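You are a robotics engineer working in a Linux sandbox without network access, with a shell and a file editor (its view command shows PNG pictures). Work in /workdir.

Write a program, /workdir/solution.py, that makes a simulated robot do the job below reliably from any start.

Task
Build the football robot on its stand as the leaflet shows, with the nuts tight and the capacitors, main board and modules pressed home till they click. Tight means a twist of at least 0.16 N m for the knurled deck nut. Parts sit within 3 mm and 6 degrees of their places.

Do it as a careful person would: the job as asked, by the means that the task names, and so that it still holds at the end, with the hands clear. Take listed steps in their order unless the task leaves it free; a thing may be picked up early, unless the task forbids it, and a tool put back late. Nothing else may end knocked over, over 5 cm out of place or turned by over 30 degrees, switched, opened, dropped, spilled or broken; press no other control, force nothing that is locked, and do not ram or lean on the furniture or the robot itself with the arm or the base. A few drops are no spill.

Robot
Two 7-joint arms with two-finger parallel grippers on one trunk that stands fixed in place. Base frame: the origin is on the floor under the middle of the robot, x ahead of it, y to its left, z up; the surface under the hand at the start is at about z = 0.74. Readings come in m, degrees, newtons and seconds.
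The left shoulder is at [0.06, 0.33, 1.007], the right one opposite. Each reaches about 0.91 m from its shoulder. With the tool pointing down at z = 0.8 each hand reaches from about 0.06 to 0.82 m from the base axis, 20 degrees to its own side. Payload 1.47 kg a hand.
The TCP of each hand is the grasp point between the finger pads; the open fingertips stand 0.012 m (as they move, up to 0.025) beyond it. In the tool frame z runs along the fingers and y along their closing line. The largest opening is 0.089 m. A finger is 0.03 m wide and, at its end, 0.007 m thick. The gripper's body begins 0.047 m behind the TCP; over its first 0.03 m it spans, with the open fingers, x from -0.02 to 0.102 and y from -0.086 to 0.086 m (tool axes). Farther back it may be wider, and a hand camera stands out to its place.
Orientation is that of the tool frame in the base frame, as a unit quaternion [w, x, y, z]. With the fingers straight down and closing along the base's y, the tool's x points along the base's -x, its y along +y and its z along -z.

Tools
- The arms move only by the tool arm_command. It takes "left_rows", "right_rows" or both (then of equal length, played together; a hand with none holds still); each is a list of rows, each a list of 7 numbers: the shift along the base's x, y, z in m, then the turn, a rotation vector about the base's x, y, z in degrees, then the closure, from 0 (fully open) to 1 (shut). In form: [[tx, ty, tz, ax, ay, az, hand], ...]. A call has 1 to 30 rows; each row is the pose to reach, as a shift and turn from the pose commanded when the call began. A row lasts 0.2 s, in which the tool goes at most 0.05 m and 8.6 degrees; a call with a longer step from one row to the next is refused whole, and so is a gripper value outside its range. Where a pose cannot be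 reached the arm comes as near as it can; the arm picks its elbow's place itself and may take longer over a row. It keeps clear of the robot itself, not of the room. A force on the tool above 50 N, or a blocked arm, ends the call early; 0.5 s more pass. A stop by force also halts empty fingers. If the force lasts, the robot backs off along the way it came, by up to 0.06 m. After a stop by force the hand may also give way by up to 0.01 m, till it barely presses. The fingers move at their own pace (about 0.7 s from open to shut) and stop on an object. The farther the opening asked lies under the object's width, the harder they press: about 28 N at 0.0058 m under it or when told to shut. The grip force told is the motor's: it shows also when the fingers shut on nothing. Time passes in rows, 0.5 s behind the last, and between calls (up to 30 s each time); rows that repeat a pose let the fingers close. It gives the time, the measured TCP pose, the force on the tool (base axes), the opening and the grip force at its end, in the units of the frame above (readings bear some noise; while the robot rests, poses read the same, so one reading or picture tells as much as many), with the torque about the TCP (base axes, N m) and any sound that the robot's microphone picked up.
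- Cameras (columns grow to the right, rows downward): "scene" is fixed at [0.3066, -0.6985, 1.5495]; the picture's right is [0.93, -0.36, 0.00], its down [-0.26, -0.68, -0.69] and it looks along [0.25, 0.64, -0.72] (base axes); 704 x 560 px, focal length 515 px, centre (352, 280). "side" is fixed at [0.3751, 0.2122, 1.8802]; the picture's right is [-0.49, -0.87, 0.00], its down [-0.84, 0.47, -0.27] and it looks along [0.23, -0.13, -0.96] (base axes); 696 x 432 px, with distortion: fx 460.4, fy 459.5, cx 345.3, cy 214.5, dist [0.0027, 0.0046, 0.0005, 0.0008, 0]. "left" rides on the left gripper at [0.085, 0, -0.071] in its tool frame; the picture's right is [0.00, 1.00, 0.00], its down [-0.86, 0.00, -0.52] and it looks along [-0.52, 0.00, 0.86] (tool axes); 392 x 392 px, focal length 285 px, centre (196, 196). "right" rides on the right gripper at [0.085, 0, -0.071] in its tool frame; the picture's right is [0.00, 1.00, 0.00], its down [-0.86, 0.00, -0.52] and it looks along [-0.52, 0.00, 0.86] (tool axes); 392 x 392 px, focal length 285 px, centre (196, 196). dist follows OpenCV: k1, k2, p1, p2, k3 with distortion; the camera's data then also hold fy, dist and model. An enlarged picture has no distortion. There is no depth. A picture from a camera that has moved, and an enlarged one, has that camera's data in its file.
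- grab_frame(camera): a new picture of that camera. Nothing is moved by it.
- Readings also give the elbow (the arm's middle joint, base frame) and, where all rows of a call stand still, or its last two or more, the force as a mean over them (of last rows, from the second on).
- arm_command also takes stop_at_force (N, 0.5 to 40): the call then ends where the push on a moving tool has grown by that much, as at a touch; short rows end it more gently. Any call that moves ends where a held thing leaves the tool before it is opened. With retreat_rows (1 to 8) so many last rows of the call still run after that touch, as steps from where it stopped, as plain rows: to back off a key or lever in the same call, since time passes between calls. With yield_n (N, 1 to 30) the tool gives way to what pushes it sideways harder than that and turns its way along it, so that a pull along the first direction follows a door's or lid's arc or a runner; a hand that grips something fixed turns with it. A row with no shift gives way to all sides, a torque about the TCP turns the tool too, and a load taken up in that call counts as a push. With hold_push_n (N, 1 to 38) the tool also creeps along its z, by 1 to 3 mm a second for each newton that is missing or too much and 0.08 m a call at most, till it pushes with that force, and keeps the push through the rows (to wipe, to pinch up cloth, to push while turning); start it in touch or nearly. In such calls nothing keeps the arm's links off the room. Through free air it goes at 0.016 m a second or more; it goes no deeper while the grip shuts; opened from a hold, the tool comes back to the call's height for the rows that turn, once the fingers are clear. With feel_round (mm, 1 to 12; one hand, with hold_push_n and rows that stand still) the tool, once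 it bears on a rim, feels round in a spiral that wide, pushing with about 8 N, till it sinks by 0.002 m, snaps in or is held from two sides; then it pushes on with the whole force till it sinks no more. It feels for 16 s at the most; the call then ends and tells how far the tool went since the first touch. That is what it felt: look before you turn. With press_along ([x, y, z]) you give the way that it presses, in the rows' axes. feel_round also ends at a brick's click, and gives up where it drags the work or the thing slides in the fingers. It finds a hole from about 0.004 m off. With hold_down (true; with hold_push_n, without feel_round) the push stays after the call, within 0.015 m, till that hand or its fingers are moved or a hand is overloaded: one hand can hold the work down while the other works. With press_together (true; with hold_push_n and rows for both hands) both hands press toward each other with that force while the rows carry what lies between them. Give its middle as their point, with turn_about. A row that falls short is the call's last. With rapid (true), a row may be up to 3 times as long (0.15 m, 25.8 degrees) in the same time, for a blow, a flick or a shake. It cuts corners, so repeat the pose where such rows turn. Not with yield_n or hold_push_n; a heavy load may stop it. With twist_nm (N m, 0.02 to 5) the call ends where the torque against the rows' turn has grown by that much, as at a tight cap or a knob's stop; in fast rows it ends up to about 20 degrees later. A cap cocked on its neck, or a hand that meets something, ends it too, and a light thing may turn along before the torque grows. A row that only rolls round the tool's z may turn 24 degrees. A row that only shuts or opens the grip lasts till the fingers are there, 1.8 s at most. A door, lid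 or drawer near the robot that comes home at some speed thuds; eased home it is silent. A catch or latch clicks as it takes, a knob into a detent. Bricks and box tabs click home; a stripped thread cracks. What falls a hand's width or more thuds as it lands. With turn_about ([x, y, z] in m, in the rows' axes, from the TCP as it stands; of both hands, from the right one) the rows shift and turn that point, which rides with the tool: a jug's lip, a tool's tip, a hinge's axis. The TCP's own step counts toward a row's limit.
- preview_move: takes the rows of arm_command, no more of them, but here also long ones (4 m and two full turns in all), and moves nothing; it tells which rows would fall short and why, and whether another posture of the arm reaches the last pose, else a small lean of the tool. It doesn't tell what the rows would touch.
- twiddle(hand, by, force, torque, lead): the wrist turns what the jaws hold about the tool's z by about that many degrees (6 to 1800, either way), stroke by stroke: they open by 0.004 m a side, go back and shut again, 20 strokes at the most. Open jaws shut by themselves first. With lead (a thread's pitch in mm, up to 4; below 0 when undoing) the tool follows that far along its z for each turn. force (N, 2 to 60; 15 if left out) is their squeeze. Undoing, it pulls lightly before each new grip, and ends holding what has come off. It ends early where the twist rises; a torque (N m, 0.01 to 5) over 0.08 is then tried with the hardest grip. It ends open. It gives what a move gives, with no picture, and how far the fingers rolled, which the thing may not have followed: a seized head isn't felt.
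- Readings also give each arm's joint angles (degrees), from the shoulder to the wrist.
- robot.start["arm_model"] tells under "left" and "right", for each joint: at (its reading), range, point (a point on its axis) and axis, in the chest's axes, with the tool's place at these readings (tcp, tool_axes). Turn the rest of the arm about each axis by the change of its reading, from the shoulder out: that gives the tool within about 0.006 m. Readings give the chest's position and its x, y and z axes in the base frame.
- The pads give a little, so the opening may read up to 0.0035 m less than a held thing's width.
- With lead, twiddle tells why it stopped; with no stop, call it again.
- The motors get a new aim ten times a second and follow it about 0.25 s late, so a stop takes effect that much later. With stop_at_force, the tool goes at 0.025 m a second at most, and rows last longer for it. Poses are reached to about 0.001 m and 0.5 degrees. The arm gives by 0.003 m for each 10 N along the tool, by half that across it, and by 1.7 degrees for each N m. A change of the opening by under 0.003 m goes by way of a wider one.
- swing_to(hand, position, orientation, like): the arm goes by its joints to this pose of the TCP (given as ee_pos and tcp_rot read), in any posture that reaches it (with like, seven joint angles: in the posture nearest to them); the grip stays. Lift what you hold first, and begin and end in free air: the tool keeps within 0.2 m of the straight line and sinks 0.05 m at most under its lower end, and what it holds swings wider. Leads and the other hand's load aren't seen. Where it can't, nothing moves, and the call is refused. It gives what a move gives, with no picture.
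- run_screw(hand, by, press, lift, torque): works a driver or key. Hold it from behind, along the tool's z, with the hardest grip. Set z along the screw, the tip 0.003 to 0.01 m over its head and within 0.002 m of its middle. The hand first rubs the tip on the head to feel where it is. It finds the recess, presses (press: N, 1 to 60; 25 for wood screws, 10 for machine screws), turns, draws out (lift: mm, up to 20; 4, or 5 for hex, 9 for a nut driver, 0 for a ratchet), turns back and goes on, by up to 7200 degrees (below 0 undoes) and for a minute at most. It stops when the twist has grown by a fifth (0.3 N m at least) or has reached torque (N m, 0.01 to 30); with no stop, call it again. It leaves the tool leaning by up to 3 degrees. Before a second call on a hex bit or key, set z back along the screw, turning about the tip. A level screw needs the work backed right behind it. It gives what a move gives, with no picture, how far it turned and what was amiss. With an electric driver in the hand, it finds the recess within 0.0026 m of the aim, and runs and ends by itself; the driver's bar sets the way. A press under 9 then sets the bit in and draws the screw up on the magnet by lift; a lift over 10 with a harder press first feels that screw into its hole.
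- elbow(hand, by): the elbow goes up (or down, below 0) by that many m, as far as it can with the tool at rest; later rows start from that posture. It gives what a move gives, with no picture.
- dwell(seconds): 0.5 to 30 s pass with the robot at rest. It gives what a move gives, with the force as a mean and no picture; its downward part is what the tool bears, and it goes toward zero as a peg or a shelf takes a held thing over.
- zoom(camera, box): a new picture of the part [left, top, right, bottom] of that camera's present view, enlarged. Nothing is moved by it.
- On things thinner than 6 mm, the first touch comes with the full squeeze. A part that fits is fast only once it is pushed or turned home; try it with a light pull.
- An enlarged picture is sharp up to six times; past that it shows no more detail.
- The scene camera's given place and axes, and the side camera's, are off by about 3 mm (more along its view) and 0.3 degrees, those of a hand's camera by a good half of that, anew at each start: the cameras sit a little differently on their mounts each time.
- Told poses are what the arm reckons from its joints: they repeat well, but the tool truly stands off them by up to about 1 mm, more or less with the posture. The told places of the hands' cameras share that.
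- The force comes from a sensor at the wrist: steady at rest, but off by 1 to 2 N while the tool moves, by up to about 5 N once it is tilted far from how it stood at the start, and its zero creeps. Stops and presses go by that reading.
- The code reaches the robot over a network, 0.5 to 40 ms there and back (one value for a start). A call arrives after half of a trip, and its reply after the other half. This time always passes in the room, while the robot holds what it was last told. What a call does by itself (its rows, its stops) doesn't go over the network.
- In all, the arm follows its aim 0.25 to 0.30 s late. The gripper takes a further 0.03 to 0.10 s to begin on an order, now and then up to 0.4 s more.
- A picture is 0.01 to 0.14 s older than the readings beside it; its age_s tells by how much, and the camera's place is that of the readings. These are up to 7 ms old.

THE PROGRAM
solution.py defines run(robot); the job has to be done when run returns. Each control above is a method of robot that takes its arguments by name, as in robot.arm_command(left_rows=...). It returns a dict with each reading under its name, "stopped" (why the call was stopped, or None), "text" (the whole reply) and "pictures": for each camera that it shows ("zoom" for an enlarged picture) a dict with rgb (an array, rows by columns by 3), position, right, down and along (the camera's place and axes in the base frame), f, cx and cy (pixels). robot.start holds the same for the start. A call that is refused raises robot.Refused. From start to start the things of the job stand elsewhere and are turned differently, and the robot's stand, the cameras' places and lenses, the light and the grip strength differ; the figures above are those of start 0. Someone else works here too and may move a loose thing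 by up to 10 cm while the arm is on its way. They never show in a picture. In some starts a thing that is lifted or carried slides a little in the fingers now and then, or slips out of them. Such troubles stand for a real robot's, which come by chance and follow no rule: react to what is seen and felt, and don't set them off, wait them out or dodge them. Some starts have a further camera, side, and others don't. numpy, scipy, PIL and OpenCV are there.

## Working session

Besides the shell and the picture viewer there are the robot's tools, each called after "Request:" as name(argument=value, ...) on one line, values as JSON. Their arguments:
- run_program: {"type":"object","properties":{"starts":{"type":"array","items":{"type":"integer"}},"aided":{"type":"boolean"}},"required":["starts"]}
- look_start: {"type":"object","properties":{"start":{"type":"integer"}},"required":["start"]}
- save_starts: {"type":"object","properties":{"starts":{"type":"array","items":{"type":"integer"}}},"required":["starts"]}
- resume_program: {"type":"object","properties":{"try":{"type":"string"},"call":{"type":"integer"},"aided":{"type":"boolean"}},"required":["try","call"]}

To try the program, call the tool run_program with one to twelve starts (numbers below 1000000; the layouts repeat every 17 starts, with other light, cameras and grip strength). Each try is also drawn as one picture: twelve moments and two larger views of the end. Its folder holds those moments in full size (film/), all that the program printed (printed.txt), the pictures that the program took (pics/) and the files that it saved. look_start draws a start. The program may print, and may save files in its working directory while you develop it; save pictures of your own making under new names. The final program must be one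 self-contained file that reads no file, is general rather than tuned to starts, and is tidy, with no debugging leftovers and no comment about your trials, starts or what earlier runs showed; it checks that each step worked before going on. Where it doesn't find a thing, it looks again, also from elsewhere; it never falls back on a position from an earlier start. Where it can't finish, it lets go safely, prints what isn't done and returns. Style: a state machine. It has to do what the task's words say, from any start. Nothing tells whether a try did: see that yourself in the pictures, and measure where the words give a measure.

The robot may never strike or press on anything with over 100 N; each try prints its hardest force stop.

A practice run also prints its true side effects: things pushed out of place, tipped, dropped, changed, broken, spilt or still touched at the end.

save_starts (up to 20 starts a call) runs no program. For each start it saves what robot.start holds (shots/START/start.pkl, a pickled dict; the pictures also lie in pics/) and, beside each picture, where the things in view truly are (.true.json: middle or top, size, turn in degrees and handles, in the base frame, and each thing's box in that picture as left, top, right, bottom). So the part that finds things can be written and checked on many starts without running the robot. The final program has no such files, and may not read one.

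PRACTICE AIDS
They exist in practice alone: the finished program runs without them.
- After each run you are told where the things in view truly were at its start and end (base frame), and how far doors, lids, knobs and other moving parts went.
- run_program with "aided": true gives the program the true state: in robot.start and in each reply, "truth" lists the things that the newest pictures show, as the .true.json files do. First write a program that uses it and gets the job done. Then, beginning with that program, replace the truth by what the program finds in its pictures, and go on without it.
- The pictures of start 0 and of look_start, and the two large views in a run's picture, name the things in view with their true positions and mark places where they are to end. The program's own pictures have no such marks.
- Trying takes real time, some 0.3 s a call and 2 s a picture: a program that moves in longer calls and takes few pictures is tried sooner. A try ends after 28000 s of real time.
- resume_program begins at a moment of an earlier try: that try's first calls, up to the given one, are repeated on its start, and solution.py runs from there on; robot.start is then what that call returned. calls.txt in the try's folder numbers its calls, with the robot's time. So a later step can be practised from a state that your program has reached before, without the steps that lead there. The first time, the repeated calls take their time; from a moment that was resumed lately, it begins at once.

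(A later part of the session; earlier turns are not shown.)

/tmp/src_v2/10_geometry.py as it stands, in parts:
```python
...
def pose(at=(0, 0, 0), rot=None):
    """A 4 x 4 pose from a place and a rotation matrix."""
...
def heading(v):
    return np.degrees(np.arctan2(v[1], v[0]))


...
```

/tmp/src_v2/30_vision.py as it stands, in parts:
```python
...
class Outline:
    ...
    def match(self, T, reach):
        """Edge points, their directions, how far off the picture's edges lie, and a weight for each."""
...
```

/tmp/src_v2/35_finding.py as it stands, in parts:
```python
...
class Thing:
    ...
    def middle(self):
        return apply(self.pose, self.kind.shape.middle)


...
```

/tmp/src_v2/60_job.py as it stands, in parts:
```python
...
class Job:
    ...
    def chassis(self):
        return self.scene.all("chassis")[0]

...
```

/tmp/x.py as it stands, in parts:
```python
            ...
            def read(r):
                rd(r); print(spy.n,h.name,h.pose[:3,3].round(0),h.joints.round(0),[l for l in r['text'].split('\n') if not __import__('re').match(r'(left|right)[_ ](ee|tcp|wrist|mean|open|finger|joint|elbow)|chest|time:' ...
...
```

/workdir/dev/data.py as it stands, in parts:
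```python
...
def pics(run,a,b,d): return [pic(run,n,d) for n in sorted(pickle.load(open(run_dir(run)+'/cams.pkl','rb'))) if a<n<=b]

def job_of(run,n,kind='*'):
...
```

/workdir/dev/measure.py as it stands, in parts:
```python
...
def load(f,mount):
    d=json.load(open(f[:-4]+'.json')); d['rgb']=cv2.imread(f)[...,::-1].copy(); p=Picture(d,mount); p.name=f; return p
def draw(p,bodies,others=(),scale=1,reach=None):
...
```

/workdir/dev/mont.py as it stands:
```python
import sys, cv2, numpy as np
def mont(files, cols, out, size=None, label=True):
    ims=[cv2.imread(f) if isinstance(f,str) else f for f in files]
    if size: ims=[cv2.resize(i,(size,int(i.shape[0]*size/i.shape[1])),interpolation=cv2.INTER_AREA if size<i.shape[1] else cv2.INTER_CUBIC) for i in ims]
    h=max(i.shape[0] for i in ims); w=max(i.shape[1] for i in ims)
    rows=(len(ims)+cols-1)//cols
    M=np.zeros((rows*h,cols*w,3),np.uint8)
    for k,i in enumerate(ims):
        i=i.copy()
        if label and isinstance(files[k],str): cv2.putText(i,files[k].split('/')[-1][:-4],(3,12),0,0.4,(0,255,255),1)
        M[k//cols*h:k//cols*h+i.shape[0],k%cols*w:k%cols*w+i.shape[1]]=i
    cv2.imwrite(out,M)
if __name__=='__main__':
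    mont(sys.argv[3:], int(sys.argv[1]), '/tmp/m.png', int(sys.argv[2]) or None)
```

Request:
resume_program(try="016_start2", call=57, aided=true)

```text
start 2: the program ran to its end; ended at 136 s after 2 calls; force stops 0; side effects: none; picture: runs/018_start2/film.png
truly, at the start (base frame, m): drive unit middle [0.398, 0.517, 0.763], turned 121.0 degrees; drive unit middle [0.437, 0.041, 0.763], turned 147.0 degrees; drive unit middle [0.432, 0.399, 0.766], turned -178.0 degrees; drive unit middle [0.417, 0.185, 0.759], turned -49.0 degrees; kicker solenoid middle [0.47, -0.131, 0.754], turned 117.0 degrees; dribbler head middle [0.439, -0.421, 0.767], turned -71.0 degrees; spacer sleeve middle [0.643, -0.135, 0.778], turned -91.0 degrees; spacer sleeve middle [0.642, -0.19, 0.778], turned -91.0 degrees; spacer sleeve middle [0.641, -0.244, 0.778], turned -91.0 degrees; deck plate middle [0.619, 0.256, 0.747], turned -99.0 degrees; battery pack middle [0.816, -0.232, 0.795], turned -68.0 degrees; kicker capacitor middle [0.562, -0.102, 0.765], turned -70.0 degrees; kicker capacitor middle [0.489, -0.424, 0.765], turned 163.0 degrees; knurled deck nut middle [0.566, -0.464, 0.747], turned 30.0 degrees; knurled deck nut middle [0.715, -0.364, 0.747], turned 5.0 degrees; knurled deck nut middle [0.577, -0.297, 0.747], turned -165.0 degrees
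truly, at the end (base frame, m): drive unit middle [0.398, 0.517, 0.763], turned 121.0 degrees; drive unit middle [0.437, 0.041, 0.763], turned 147.0 degrees; drive unit middle [0.432, 0.399, 0.766], turned -178.0 degrees; drive unit middle [0.417, 0.185, 0.759], turned -49.0 degrees; kicker solenoid middle [0.47, -0.131, 0.754], turned 117.0 degrees; dribbler head middle [0.439, -0.421, 0.767], turned -71.0 degrees; spacer sleeve middle [0.643, -0.135, 0.778], turned -91.0 degrees; spacer sleeve middle [0.642, -0.19, 0.778], turned -91.0 degrees; spacer sleeve middle [0.641, -0.244, 0.778], turned -91.0 degrees; deck plate middle [0.619, 0.256, 0.747], turned -99.0 degrees; battery pack middle [0.816, -0.232, 0.795], turned -68.0 degrees; kicker capacitor middle [0.562, -0.102, 0.765], turned -70.0 degrees; knurled deck nut middle [0.566, -0.464, 0.747], turned 30.0 degrees; knurled deck nut middle [0.715, -0.364, 0.747], turned 5.0 degrees; main board middle [0.616, 0.526, 0.755], turned -101.0 degrees; radio module middle [0.388, -0.254, 0.748], turned 143.0 degrees
1.80 times; it has an f, cx and cy of its own
time: 135.4
left_ee_pos: [0.5653, -0.0077, 0.9494]
left_tcp_rot: [-0.121, 0.704, -0.698, -0.04]
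left_wrist_force: [0.2, 0.2, -0.2]
left_wrist_torque: [-0.04, 0.02, -0.02]
left_opening: 0.0887
left_finger_force: 0.0
left_joint angles: [175.3, -66.4, -88.6, 73.7, -78.5, 107.7, -21.0]
left_elbow: [0.331, 0.2988, 1.1259]
right_ee_pos: [0.2997, -0.48, 1.0804]
right_tcp_rot: [0.0, 0.965, 0.263, 0.002]
right_wrist_force: [-0.2, -0.4, 0.1]
right_wrist_torque: [0.07, -0.02, 0.0]
right_opening: 0.0887
right_finger_force: 0.1
right_joint angles: [1.7, -42.6, -22.0, 131.1, -14.6, 89.2, -45.2]
right_elbow: [-0.1019, -0.354, 1.2559]
left joints allow a turn about the tool's z of: [150.0, -190.0]
chest position: [-0.0001, -0.0001, 1.007]
chest axes: [[1.0, 0.0, 0.0], [0.0, 1.0, 0.0], [0.0, 0.0, 1.0]]
time: 136.1
left_ee_pos: [0.5652, -0.0075, 0.9501]
left_tcp_rot: [-0.121, 0.704, -0.698, -0.04]
left_wrist_force: [0.2, 0.5, -0.4]
left_wrist_torque: [-0.06, 0.03, -0.03]
left_opening: 0.0887
left_finger_force: 0.0
left_joint angles: [175.4, -64.9, -90.4, 73.8, -76.7, 106.4, -21.3]
left_elbow: [0.329, 0.2991, 1.1311]
right_ee_pos: [0.2997, -0.48, 1.0804]
right_tcp_rot: [0.0, 0.965, 0.263, 0.002]
right_wrist_force: [0.0, -0.4, -0.1]
right_wrist_torque: [0.07, 0.0, 0.0]
right_opening: 0.0887
right_finger_force: 0.0
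right_joint angles: [1.7, -42.6, -22.0, 131.1, -14.6, 89.2, -45.2]
right_elbow: [-0.1019, -0.354, 1.2559]
left joints allow a turn about the tool's z of: [150.0, -190.0]
chest position: [-0.0001, -0.0001, 1.007]
chest axes: [[1.0, 0.0, 0.0], [0.0, 1.0, 0.0], [0.0, 0.0, 1.0]]
```

View /tmp/m.png

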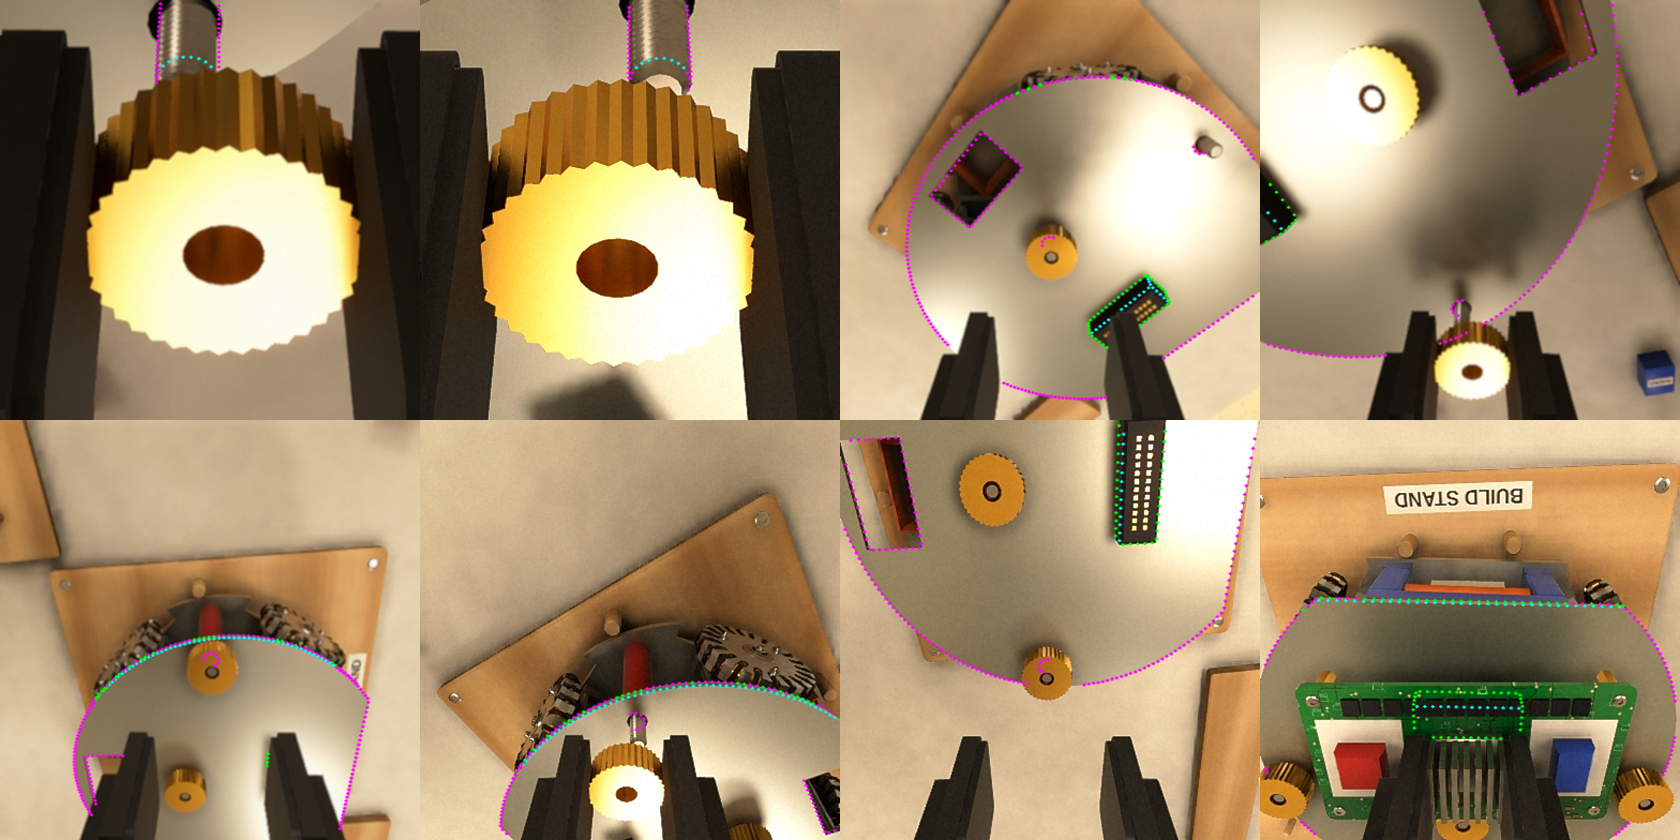

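```bash
cd /workdir && cat > /tmp/t1.py <<'E'
exec(open('/workdir/dev/data.py').read())
st=pickle.load(open('/workdir/shots/0/start.pkl','rb')); print(st['arm_model']['left']['range'],st['arm_model']['right']['range'])
for r in (1,3,4):
    line=[]
    for f in sorted(glob.glob(f'/workdir/runs/016_start{r}/state_*.pkl')):
        d=pickle.load(open(f,'rb')); h=('left','right')[d['hand']]; j=np.array(d['last'][h+'_joint angles'])
        if abs(j[0])>110 or abs(j[2])>110: line.append(f"{d['n']}{h[0]}:{j[0]:.0f},{j[1]:.0f},{j[2]:.0f}")
    print(r,len(line),' '.join(line[:60]))
def first(r):
    return int(sorted(glob.glob(f'/workdir/runs/016_start{r}/state_*CALIBRATE.pkl'))[0].split('_')[-2])
for r in (1,2,3,4):
    job,d=job_of(f'016_start{r}',first(r),'CALIBRATE'); c=job.chassis.pose[:3,3]
    print(r,c.round(0),[(t.kind.name,(t.pose[:3,3]-c).round(0),round(heading(t.pose[:3,0])),round(t.merit,2),round(t.borne,2)) for t in job.scene.things if t.kind.name in('leaflet',)])
    print('   ',[(t.kind.name,t.middle.round(0),round(t.merit,2)) for t in job.scene.things if t.merit<1.35])
for f in sorted(glob.glob('/tmp/009*.pkl')):
    th=dict(pickle.load(open(f,'rb'))); c=th['chassis'][:3,3]; print(f,c.round(0),(th['leaflet'][:3,3]-c).round(0),round(heading(th['leaflet'][:3,0])))
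job,d=job_of('016_start3',first(3),'CALIBRATE'); ps=pics('016_start3',0,first(3),d)
mont([draw(p,[t.body for t in job.scene.things if t.kind.name in('leaflet','nut')]) for p in ps],7,'/tmp/m.png',250)
E
python /tmp/t1.py; cat > solution.py <<'E'
def run(robot):
    import numpy as np, re
    def show(r): print([l for l in r['text'].split('\n') if not re.match(r'right|chest|left_(wrist|open|fing)',l)])
    show(robot.start)
    try:
        show(robot.swing_to(hand='left',position=[0.3,0.48,1.08],orientation=[0,-0.966,0.259,0],like=[-15,-40,-15,130,0,88,-50]))
    except robot.Refused as e: print(e)
    for like in ([135,38,-171,131,5,87,-68],[-15,-40,-15,130,0,88,-50],[-32,-38,0,130,0,88,-60]):
      try:
        show(robot.swing_to(hand='left',position=[0.3,0.48,1.08],orientation=[0,-0.966,0.259,0],like=like))
      except robot.Refused as e: print(e)
E
```

```text
[[-175.0, 175.0], [-116.0, 118.0], [-175.0, 175.0], [-3.0, 181.0], [-175.0, 175.0], [-95.0, 178.0], [-175.0, 175.0]] [[-175.0, 175.0], [-116.0, 118.0], [-175.0, 175.0], [-3.0, 181.0], [-175.0, 175.0], [-95.0, 178.0], [-175.0, 175.0]]
1 1 330r:-64,-57,130
3 8 73r:107,65,-127 73r:107,65,-127 312l:87,-21,-117 337l:91,-36,-112 344l:158,-52,-108 350l:156,-48,-103 351l:156,-48,-103 351l:156,-48,-103
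4 15 290l:-140,-46,96 290l:-140,-46,96 300l:-153,-55,122 305l:-172,-52,111 314l:-145,-51,90 314l:-145,-51,90 324l:-133,-61,99 692l:-159,-49,114 692l:-159,-49,114 703l:-159,-60,128 708l:-104,-50,121 712l:-104,-51,122 714l:-104,-48,118 715l:-104,-48,118 715l:-104,-48,118
1 [ 533. -101.  768.] [('leaflet', array([215.,  -7., -28.]), -86, np.float64(1.34), np.float64(0.38))]
    [('leaflet', array([ 841., -102.,  872.]), np.float64(1.34)), ('battery', array([ 748., -460.,  757.]), np.float64(1.33)), ('nut', array([ 365., -500.,  747.]), np.float64(1.21))]
2 [584.  47. 768.] [('leaflet', array([208.,  61., -28.]), -99, np.float64(1.38), np.float64(0.4))]
    [('rail', array([472., 344., 746.]), np.float64(1.32))]
3 [537. -50. 766.] [('leaflet', array([138., -74., -26.]), -77, np.float64(1.05), np.float64(0.11))]
    [('leaflet', array([ 765., -103.,  872.]), np.float64(1.05)), ('drive', array([395.,  26., 762.]), np.float64(1.28)), ('nut', array([665., -98., 747.]), np.float64(1.28))]
4 [585. -52. 767.] [('leaflet', array([223., -80., -27.]), -90, np.float64(1.36), np.float64(0.37))]
    [('rail', array([ 694., -355.,  746.]), np.float64(1.16))]
/tmp/009_start17.pkl [635. -50. 768.] [202. -73. -27.] -95
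/tmp/009_start18.pkl [ 535. -102.  766.] [213.  -4. -25.] -86
/tmp/009_start19.pkl [584.  46. 769.] [210.  62. -29.] -99
/tmp/009_start20.pkl [536. -53. 767.] [168. -35. -27.] -91
/tmp/009_start21.pkl [585. -51. 768.] [231. -83. -28.] -92
/tmp/009_start22.pkl [ 538. -101.  767.] [209. -20. -27.] -82
/tmp/009_start23.pkl [536.  50. 766.] [188.  18. -27.] -96
/tmp/009_start24.pkl [587.   0. 767.] [153.  83. -26.] -94
/tmp/009_start25.pkl [534. -52. 766.] [222.  49. -26.] -94
```

Request:
resume_program(try="016_start2", call=56, aided=true)

```text
start 2: the program ran to its end; ended at 149 s after 4 calls; force stops 0; side effects: none; picture: runs/019_start2/film.png
truly, at the start (base frame, m): drive unit middle [0.398, 0.517, 0.763], turned 121.0 degrees; drive unit middle [0.437, 0.041, 0.763], turned 147.0 degrees; drive unit middle [0.432, 0.399, 0.766], turned -178.0 degrees; drive unit middle [0.417, 0.185, 0.759], turned -49.0 degrees; kicker solenoid middle [0.47, -0.131, 0.754], turned 117.0 degrees; dribbler head middle [0.439, -0.421, 0.767], turned -71.0 degrees; spacer sleeve middle [0.643, -0.135, 0.778], turned -91.0 degrees; spacer sleeve middle [0.642, -0.19, 0.778], turned -91.0 degrees; spacer sleeve middle [0.641, -0.244, 0.778], turned -91.0 degrees; deck plate middle [0.619, 0.256, 0.747], turned -99.0 degrees; battery pack middle [0.816, -0.232, 0.795], turned -68.0 degrees; kicker capacitor middle [0.562, -0.102, 0.765], turned -70.0 degrees; kicker capacitor middle [0.489, -0.424, 0.765], turned 163.0 degrees; knurled deck nut middle [0.566, -0.464, 0.747], turned 30.0 degrees; knurled deck nut middle [0.715, -0.364, 0.747], turned 5.0 degrees; knurled deck nut middle [0.577, -0.297, 0.747], turned -165.0 degrees
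truly, at the end (base frame, m): drive unit middle [0.398, 0.517, 0.763], turned 121.0 degrees; drive unit middle [0.437, 0.041, 0.763], turned 147.0 degrees; drive unit middle [0.432, 0.399, 0.766], turned -178.0 degrees; drive unit middle [0.417, 0.185, 0.759], turned -49.0 degrees; kicker solenoid middle [0.47, -0.131, 0.754], turned 117.0 degrees; dribbler head middle [0.439, -0.421, 0.767], turned -71.0 degrees; spacer sleeve middle [0.643, -0.135, 0.778], turned -91.0 degrees; spacer sleeve middle [0.642, -0.19, 0.778], turned -91.0 degrees; spacer sleeve middle [0.641, -0.244, 0.778], turned -91.0 degrees; deck plate middle [0.619, 0.256, 0.747], turned -99.0 degrees; battery pack middle [0.816, -0.232, 0.795], turned -68.0 degrees; kicker capacitor middle [0.562, -0.102, 0.765], turned -70.0 degrees; knurled deck nut middle [0.566, -0.464, 0.747], turned 30.0 degrees; knurled deck nut middle [0.715, -0.364, 0.747], turned 5.0 degrees; main board middle [0.616, 0.526, 0.755], turned -101.0 degrees; radio module middle [0.388, -0.254, 0.748], turned 143.0 degrees
['time: 134.6', 'left_ee_pos: [0.565, -0.008, 0.9484]', 'left_tcp_rot: [-0.12, 0.705, -0.698, -0.039]', 'left_joint angles: [175.2, -66.6, -88.4, 74.0, -78.6, 107.6, -20.8]', 'left_elbow: [0.332, 0.3, 1.1248]', 'left hand out of reach, approached as far as the arm can: row 16 (row 16: joint 1 at its end (1 is at the shoulder); short by 0.003 m and 4.0 degrees)', "left joints allow a turn about the tool's z of: [150.0, -190.0]"]
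['time: 139.2', 'left_ee_pos: [0.3, 0.4804, 1.0801]', 'left_tcp_rot: [0.0, 0.965, -0.261, 0.001]', 'left_joint angles: [-20.9, -38.6, -7.5, 131.5, -4.7, 86.8, -56.8]', 'left_elbow: [-0.0749, 0.286, 1.268]']
['time: 143.5', 'left_ee_pos: [0.2996, 0.4801, 1.0805]', 'left_tcp_rot: [0.001, 0.966, -0.259, -0.001]', 'left_joint angles: [128.7, 39.4, -167.1, 131.3, 8.1, 87.5, -71.6]', 'left_elbow: [-0.022, 0.2082, 1.2659]']
['time: 147.7', 'left_ee_pos: [0.2996, 0.4801, 1.0803]', 'left_tcp_rot: [0.001, 0.965, -0.261, 0.001]', 'left_joint angles: [-21.0, -38.5, -7.5, 131.5, -4.5, 86.9, -56.8]', 'left_elbow: [-0.0749, 0.2862, 1.2691]']
['time: 148.7', 'left_ee_pos: [0.2996, 0.4797, 1.0797]', 'left_tcp_rot: [0.001, 0.965, -0.261, 0.0]', 'left_joint angles: [-32.3, -38.1, 0.2, 131.6, 0.2, 86.7, -62.4]', 'left_elbow: [-0.0581, 0.2551, 1.27]']
```

View /tmp/m.png

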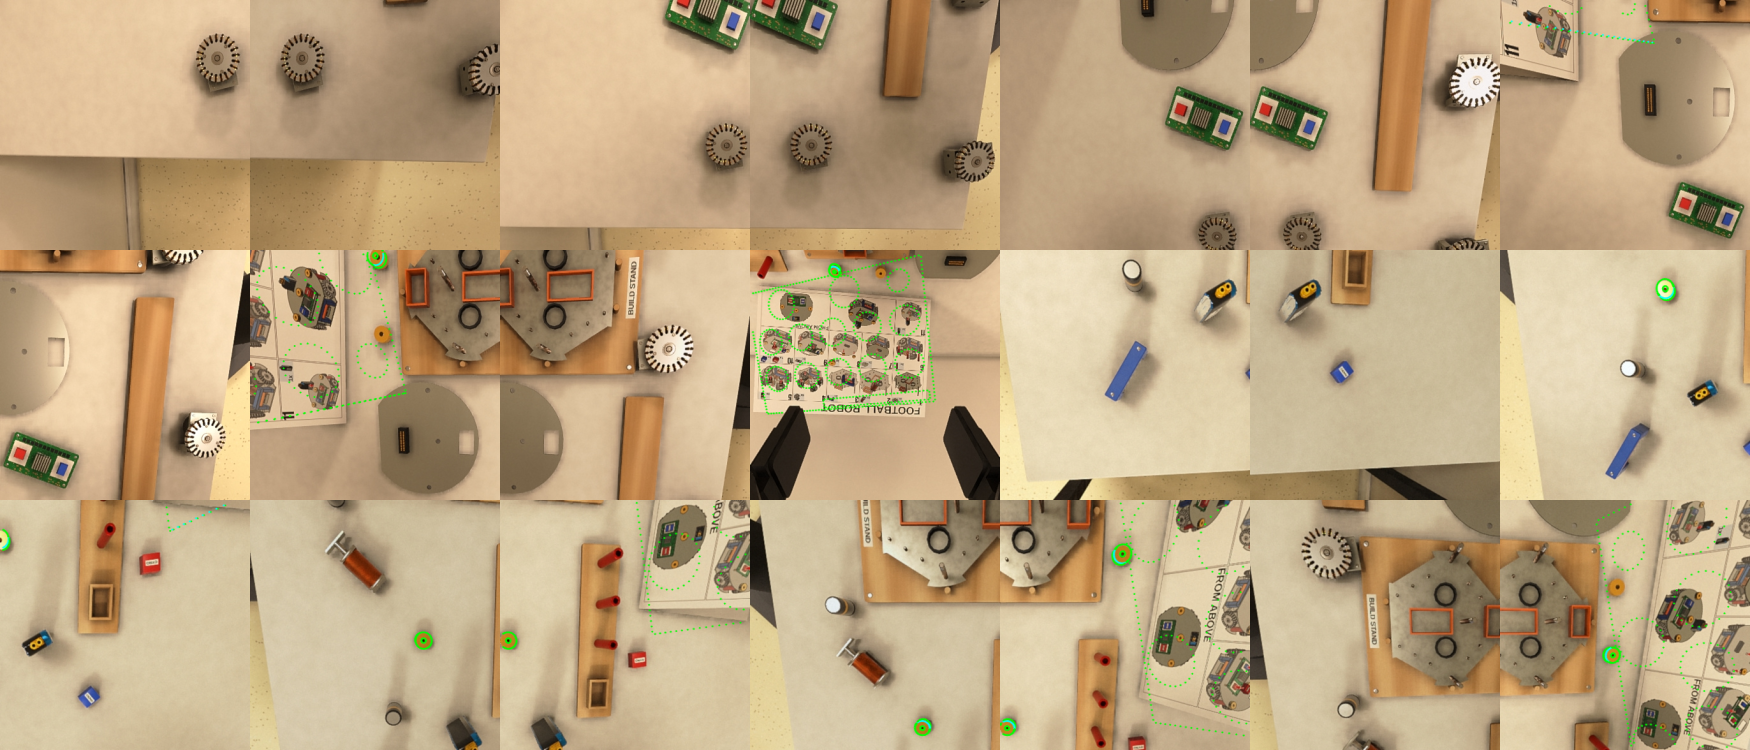

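```bash
cd /workdir && sed -n 2p runs/016_start4/log.txt; sed -n 2p runs/016_start1/log.txt; for r in 1 3 4; do echo "== $r"; grep -B3 -A7 "trouble" runs/016_start$r/log.txt | cut -c1-170; done | head -150
```

```text
    chassis 1.46 leaflet 1.36 rail 1.16 rack 1.36 board 1.63 dribbler 1.68 solenoid 1.43 deck 1.61 sleeve 1.67 sleeve 1.66 sleeve 1.63 gyro 1.68 radio 1.73 battery 1.42 drive 1.59 drive 1.58 drive 1.57 drive 1.56 capacitor 1.59 capacitor 1.57 nut 1.74 nut 1.55 MISSING ['nut']
    chassis 1.49 leaflet 1.34 rail 1.39 rack 1.41 board 1.66 dribbler 1.70 deck 1.65 sleeve 1.61 sleeve 1.56 sleeve 1.54 gyro 1.70 radio 1.73 drive 1.49 drive 1.45 drive 1.43 capacitor 1.56 capacitor 1.42 nut 1.62 nut 1.61 solenoid 1.37 drive 1.59 battery 1.33 nut 1.21 MISSING []
== 1
330 STAGE drive t957 r797
      ! 331 heard: thud
      ! 331 stopped in row 28 (right hand): the held thing left the tool; the commanded pose is now the measured one
     331 trouble stopped in row 28 (right hand): the held thing left the tool; the commanded pose is now the measured one
331 RECOVER drive t965 r803
332 INSPECT drive t965 r804
    [ 395. -127.  760.] merit 1.56 borne 0.63 [truth-est [-0.6  0.2 -0.5] tilt 95/95 yaw 7.0/4]
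346 INSPECT drive t1003 r843
    [ 394. -127.  759.] merit 1.58 borne 0.64 [truth-est [-0.3  0.1 -0.3] tilt 95/95 yaw 7.0/8]
353 PLAN drive t1024 r868
    right w56.6 p72 open 73 final False goal [ 465. -303.  743.]
--
     701 hover 0.57 
     706 grip 22.10 22.10 [-0.27  0.11  0.52]
      ! 707 stopped in row 8 (left hand): the held thing left the tool; the commanded pose is now the measured one
     707 trouble the board has slipped out
707 RECOVER board t2367 r2031
709 INSPECT board t2368 r2033
    [519. 309. 756.] merit 1.56 borne 0.61 
717 PLAN board t2382 r2050
    left w22.1 p0 open 38 final True goal [508. -99. 829.]
717 PICK board t2382 r2050
     720 hover 0.64 
== 3
564 PICK nut t1558 r1313
     567 hover 0.52 [truth-est [-0.9 -0.   0.7] tilt 0/0 yaw -13.0/61]
     572 grip 0.00 22.60 [ 0.34 -0.55  0.53]
     572 trouble the fingers closed to 0 mm on the nut
572 RECOVER nut t1573 r1329
574 INSPECT nut t1574 r1331
    [ 510. -427.  747.] merit 1.66 borne 0.65 [truth-est [-0.1 -1.4  0.3] tilt 0/0 yaw -13.0/-15]
588 INSPECT nut t1608 r1368
    [ 510. -427.  746.] merit 1.49 borne 0.46 [truth-est [ 0.1 -0.8  0.5] tilt 0/0 yaw -13.0/-15]
595 PLAN nut t1621 r1388
    right w22.6 p0 open 39 final True goal [559. -49. 826.]
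== 4
465 PLAN sleeve t1279 r1090
    right w12.9 p12 open 29 final True goal [595.  26. 767.]
465 PICK sleeve t1280 r1090
     467 trouble the right hand fell short by 5 mm and 1 degrees
467 RECOVER sleeve t1287 r1099
469 INSPECT sleeve t1290 r1101
    [ 697. -329.  780.] merit 1.57 borne 0.52 [truth-est [-0.2 -0.1 -1.9] tilt 0/1 yaw -91.0/55]
476 PLAN sleeve t1308 r1120
    right w12.9 p0 open 29 final True goal [595.  26. 767.]
476 PICK sleeve t1311 r1120
     478 trouble the right hand fell short by 5 mm and 1 degrees
478 RECOVER sleeve t1316 r1127
479 INSPECT sleeve t1318 r1128
    [ 697. -329.  780.] merit 1.56 borne 0.52 [truth-est [-0.2 -0.2 -2. ] tilt 0/1 yaw -91.0/55]
486 PLAN sleeve t1333 r1145
    right w12.9 p0 open 29 final True goal [595.  26. 767.]
486 PICK sleeve t1335 r1145
     489 hover 0.57 [truth-est [-1.1  1.2 -1.8] tilt 0/0 yaw -91.0/55]
```

```bash
cd /workdir && cat > dev/stats.py <<'E'
import sys,glob,re,collections,numpy as np
S=collections.defaultdict(list)
for f in sorted(sum((glob.glob(f'/workdir/runs/{a}*/log.txt') for a in sys.argv[1:]),[])):
    step=''
    for l in open(f):
        m=re.match(r'(\d+) ([A-Z]+) (\w*)',l)
        if m: step=m[3]; continue
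        w=l.replace('[',' ').replace(']',' ').split()
        if len(w)<3: continue
        if w[1]=='hover': S['hover',step].append(w[2][1:])
        elif w[1]=='held': S['held',step].append(w[2][1:])
        elif w[1]=='SLID': S['SLID',step].append(f.split('/')[-2][4:]+':'+w[0])
        elif w[1]=='down': S['down',step].append('%.1f'%float(w[2]))
        elif w[1]=='felt': S['felt',step].append('%.1f(%.1f,%.1f)'%tuple(map(float,w[2:5])))
        elif w[1]=='pressed': S['pressed',step].append('%.1f%s'%(float(w[2]),'s'*('snap' in l)))
        elif w[1]=='tips': S['tips',step].append('%.1f%s'%(float(w[4]),'s'*('snap' in l)))
        elif w[1]=='sits': S['sits',w[2]].append('%s/%.1f/%.0f'%(w[3][1:],np.linalg.norm(np.array(w[4:7],float)),np.linalg.norm(np.array(w[7:10],float))))
        elif w[1]=='grip': S['grip',step].append('%.1f'%(float(w[2])-float(w[3])))
        elif w[1]=='twiddle': S['twiddle',''].append('%.0f/%.1f'%(float(w[2]),float(w[3])))
for k in sorted(S):
    v=S[k]
    if k[0] in('held','hover') and len(v)>12: v=sorted(v); v=v[:6]+['..',v[len(v)//2],'..',v[-1]]
    if k[0]=='grip': v=sorted(v,key=float); v=v[:2]+v[-2:]
    if k[0]=='sits' and len(v)>14: v=sorted(v)[:4]+['..']+sorted(v,key=lambda x:float(x.split('/')[1]))[-5:]+[f'n={len(v)}']
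    print(*k,*v)
E
python dev/stats.py 016
```

```text
SLID capacitor start3:368 start3:398
SLID deck start3:535
SLID dribbler start3:108
SLID drive start3:292
SLID nut start3:605
SLID sleeve start4:415
SLID solenoid start1:88
down battery 0.5 0.4
down board 2.7 1.8
down capacitor 0.4 0.2 -0.5 -0.6 0.2 -0.1
down deck 0.9 -0.6 0.6
down dribbler 0.3 -0.2 0.0
down drive -0.3 -0.3 -0.8 0.3 2.2 1.4 2.3 1.0 -0.3 -0.2 0.3 0.3
down gyro 5.2 5.0
down nut 6.5 6.4 6.5 6.7 6.6 6.5 13.6
down radio 5.0 5.2
down sleeve -0.3 -0.1 -0.2 1.4 1.2 34.7 2.0 43.7 76.2
down solenoid 1.2 2.1 1.2
felt gyro 1.4(0.2,-0.3) 1.1(-0.1,-0.5)
felt nut 5.9(1.4,1.3)
felt radio 1.3(0.4,0.5) 1.5(0.5,0.5)
felt sleeve 1.0(-0.1,-1.6) 1.4(0.6,1.1) 1.8(0.9,-1.3)
grip battery 0.7 0.7 0.7 0.8
grip board 0.0 0.0 0.0 0.0
grip capacitor -0.4 -0.4 0.1 0.1
grip deck 0.0 0.1 0.1 0.2
grip dribbler 0.0 0.0 0.0 0.1
grip drive -0.1 -0.1 0.2 0.5
grip gyro -0.1 0.0 -0.1 0.0
grip nut -22.6 -0.3 0.2 0.2
grip radio 0.1 0.2 0.1 0.2
grip sleeve -1.0 -0.9 0.0 0.0
grip solenoid -0.2 -0.1 -0.1 0.0
held battery .53 .56 .53 .50 .64 .56 .54 .50 .50 .49
held board .72 .67 .65 .65 .64 .62
held capacitor .52 .54 .55 .55 .55 .56 .. .58 .. .73
held deck .61 .67 .68 .47 .68 .69 .62 .67 .67
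held dribbler .77 .65 .57 .62 .63 .51 .76 .66 .51
held drive .40 .45 .46 .46 .47 .47 .. .54 .. .63
held gyro .70 .67 .66 .70 .65 .61
held nut .43 .44 .45 .54 .55 .55 .. .58 .. .68
held radio .72 .56 .64 .72 .67 .63
held sleeve .42 .44 .46 .50 .51 .52 .. .62 .. .71
held solenoid .48 .46 .22 .48 .46 .39 .51 .51 .40
hover battery .51 .47 .46 .49
hover board .57 .64 .55
hover capacitor .69 .67 .61 .59 .70 .71
hover deck .57 .54 .63
hover dribbler .70 .68 .69
hover drive .42 .48 .51 .52 .53 .53 .. .57 .. .64
hover gyro .71 .68
hover nut .34 .45 .56 .52 .52 .32 .52 .50 .51
hover radio .71 .72
hover sleeve .67 .64 .61 .63 .66 .58 .60 .58 .57
hover solenoid .49 .49 .47
pressed board 1.8s 1.8s
pressed capacitor 0.4s 0.2s -0.5s -0.6s 0.2s -0.1s
pressed gyro 1.4s 1.1s
pressed radio 1.3s 1.5s
sits battery .50/0.6/1 .54/1.3/1 .58/0.7/1 .54/1.4/0
sits board .62/1.3/0 .61/1.7/0
sits capacitor .54/0.8/1 .55/0.9/0 .56/0.5/1 .55/0.5/0 .62/0.4/0 .54/0.2/0
sits deck .71/0.9/2 .70/0.5/2 .68/0.5/2
sits dribbler .56/1.3/1 .47/1.0/1 .57/0.7/1 .45/2.4/0 .58/0.7/0 .41/0.3/0
sits drive .45/1.9/1 .48/2.4/1 .49/0.3/1 .49/1.9/1 .. .45/1.9/1 .49/1.9/1 .49/2.0/1 .49/2.2/1 .48/2.4/1 n=25
sits gyro .74/0.8/1 .76/0.7/1
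sits nut .67/0.5/1 .54/0.9/1 .53/0.9/0 .61/2.0/0 .65/1.1/0 .69/1.5/0 .68/1.0/1
sits radio .76/0.4/1 .77/0.4/1
sits sleeve .44/1.9/2 .46/0.8/0 .48/1.3/1 .49/0.4/1 .. .71/1.4/1 .65/1.4/1 .75/1.5/1 .44/1.9/2 .63/2.9/0 n=19
sits solenoid .44/1.0/0 .33/1.2/1 .41/0.9/0 .27/1.6/3 .33/1.9/1 .55/0.7/1 .32/1.5/1
twiddle  990/4.4 2070/1.3 2179/1.0 1000/4.2 2070/1.4 2179/1.1 1140/3.0 2180/0.2 1160/4.8 2189/1.5 960/4.5 2030/3.2 2167/2.4 1130/4.8 2158/2.1 1060/4.5 2130/2.5 2170/2.4
```

```bash
cd /workdir && ls && wc -l src/*.py
```

```text
__pycache__
dev
pics
runs
shots
solution.py
src
start0
  249 src/10_geometry.py
   70 src/15_paints.py
  115 src/20_models.py
  397 src/30_vision.py
  188 src/35_finding.py
  195 src/40_hands.py
  211 src/50_planning.py
  480 src/60_job.py
 1905 total
```

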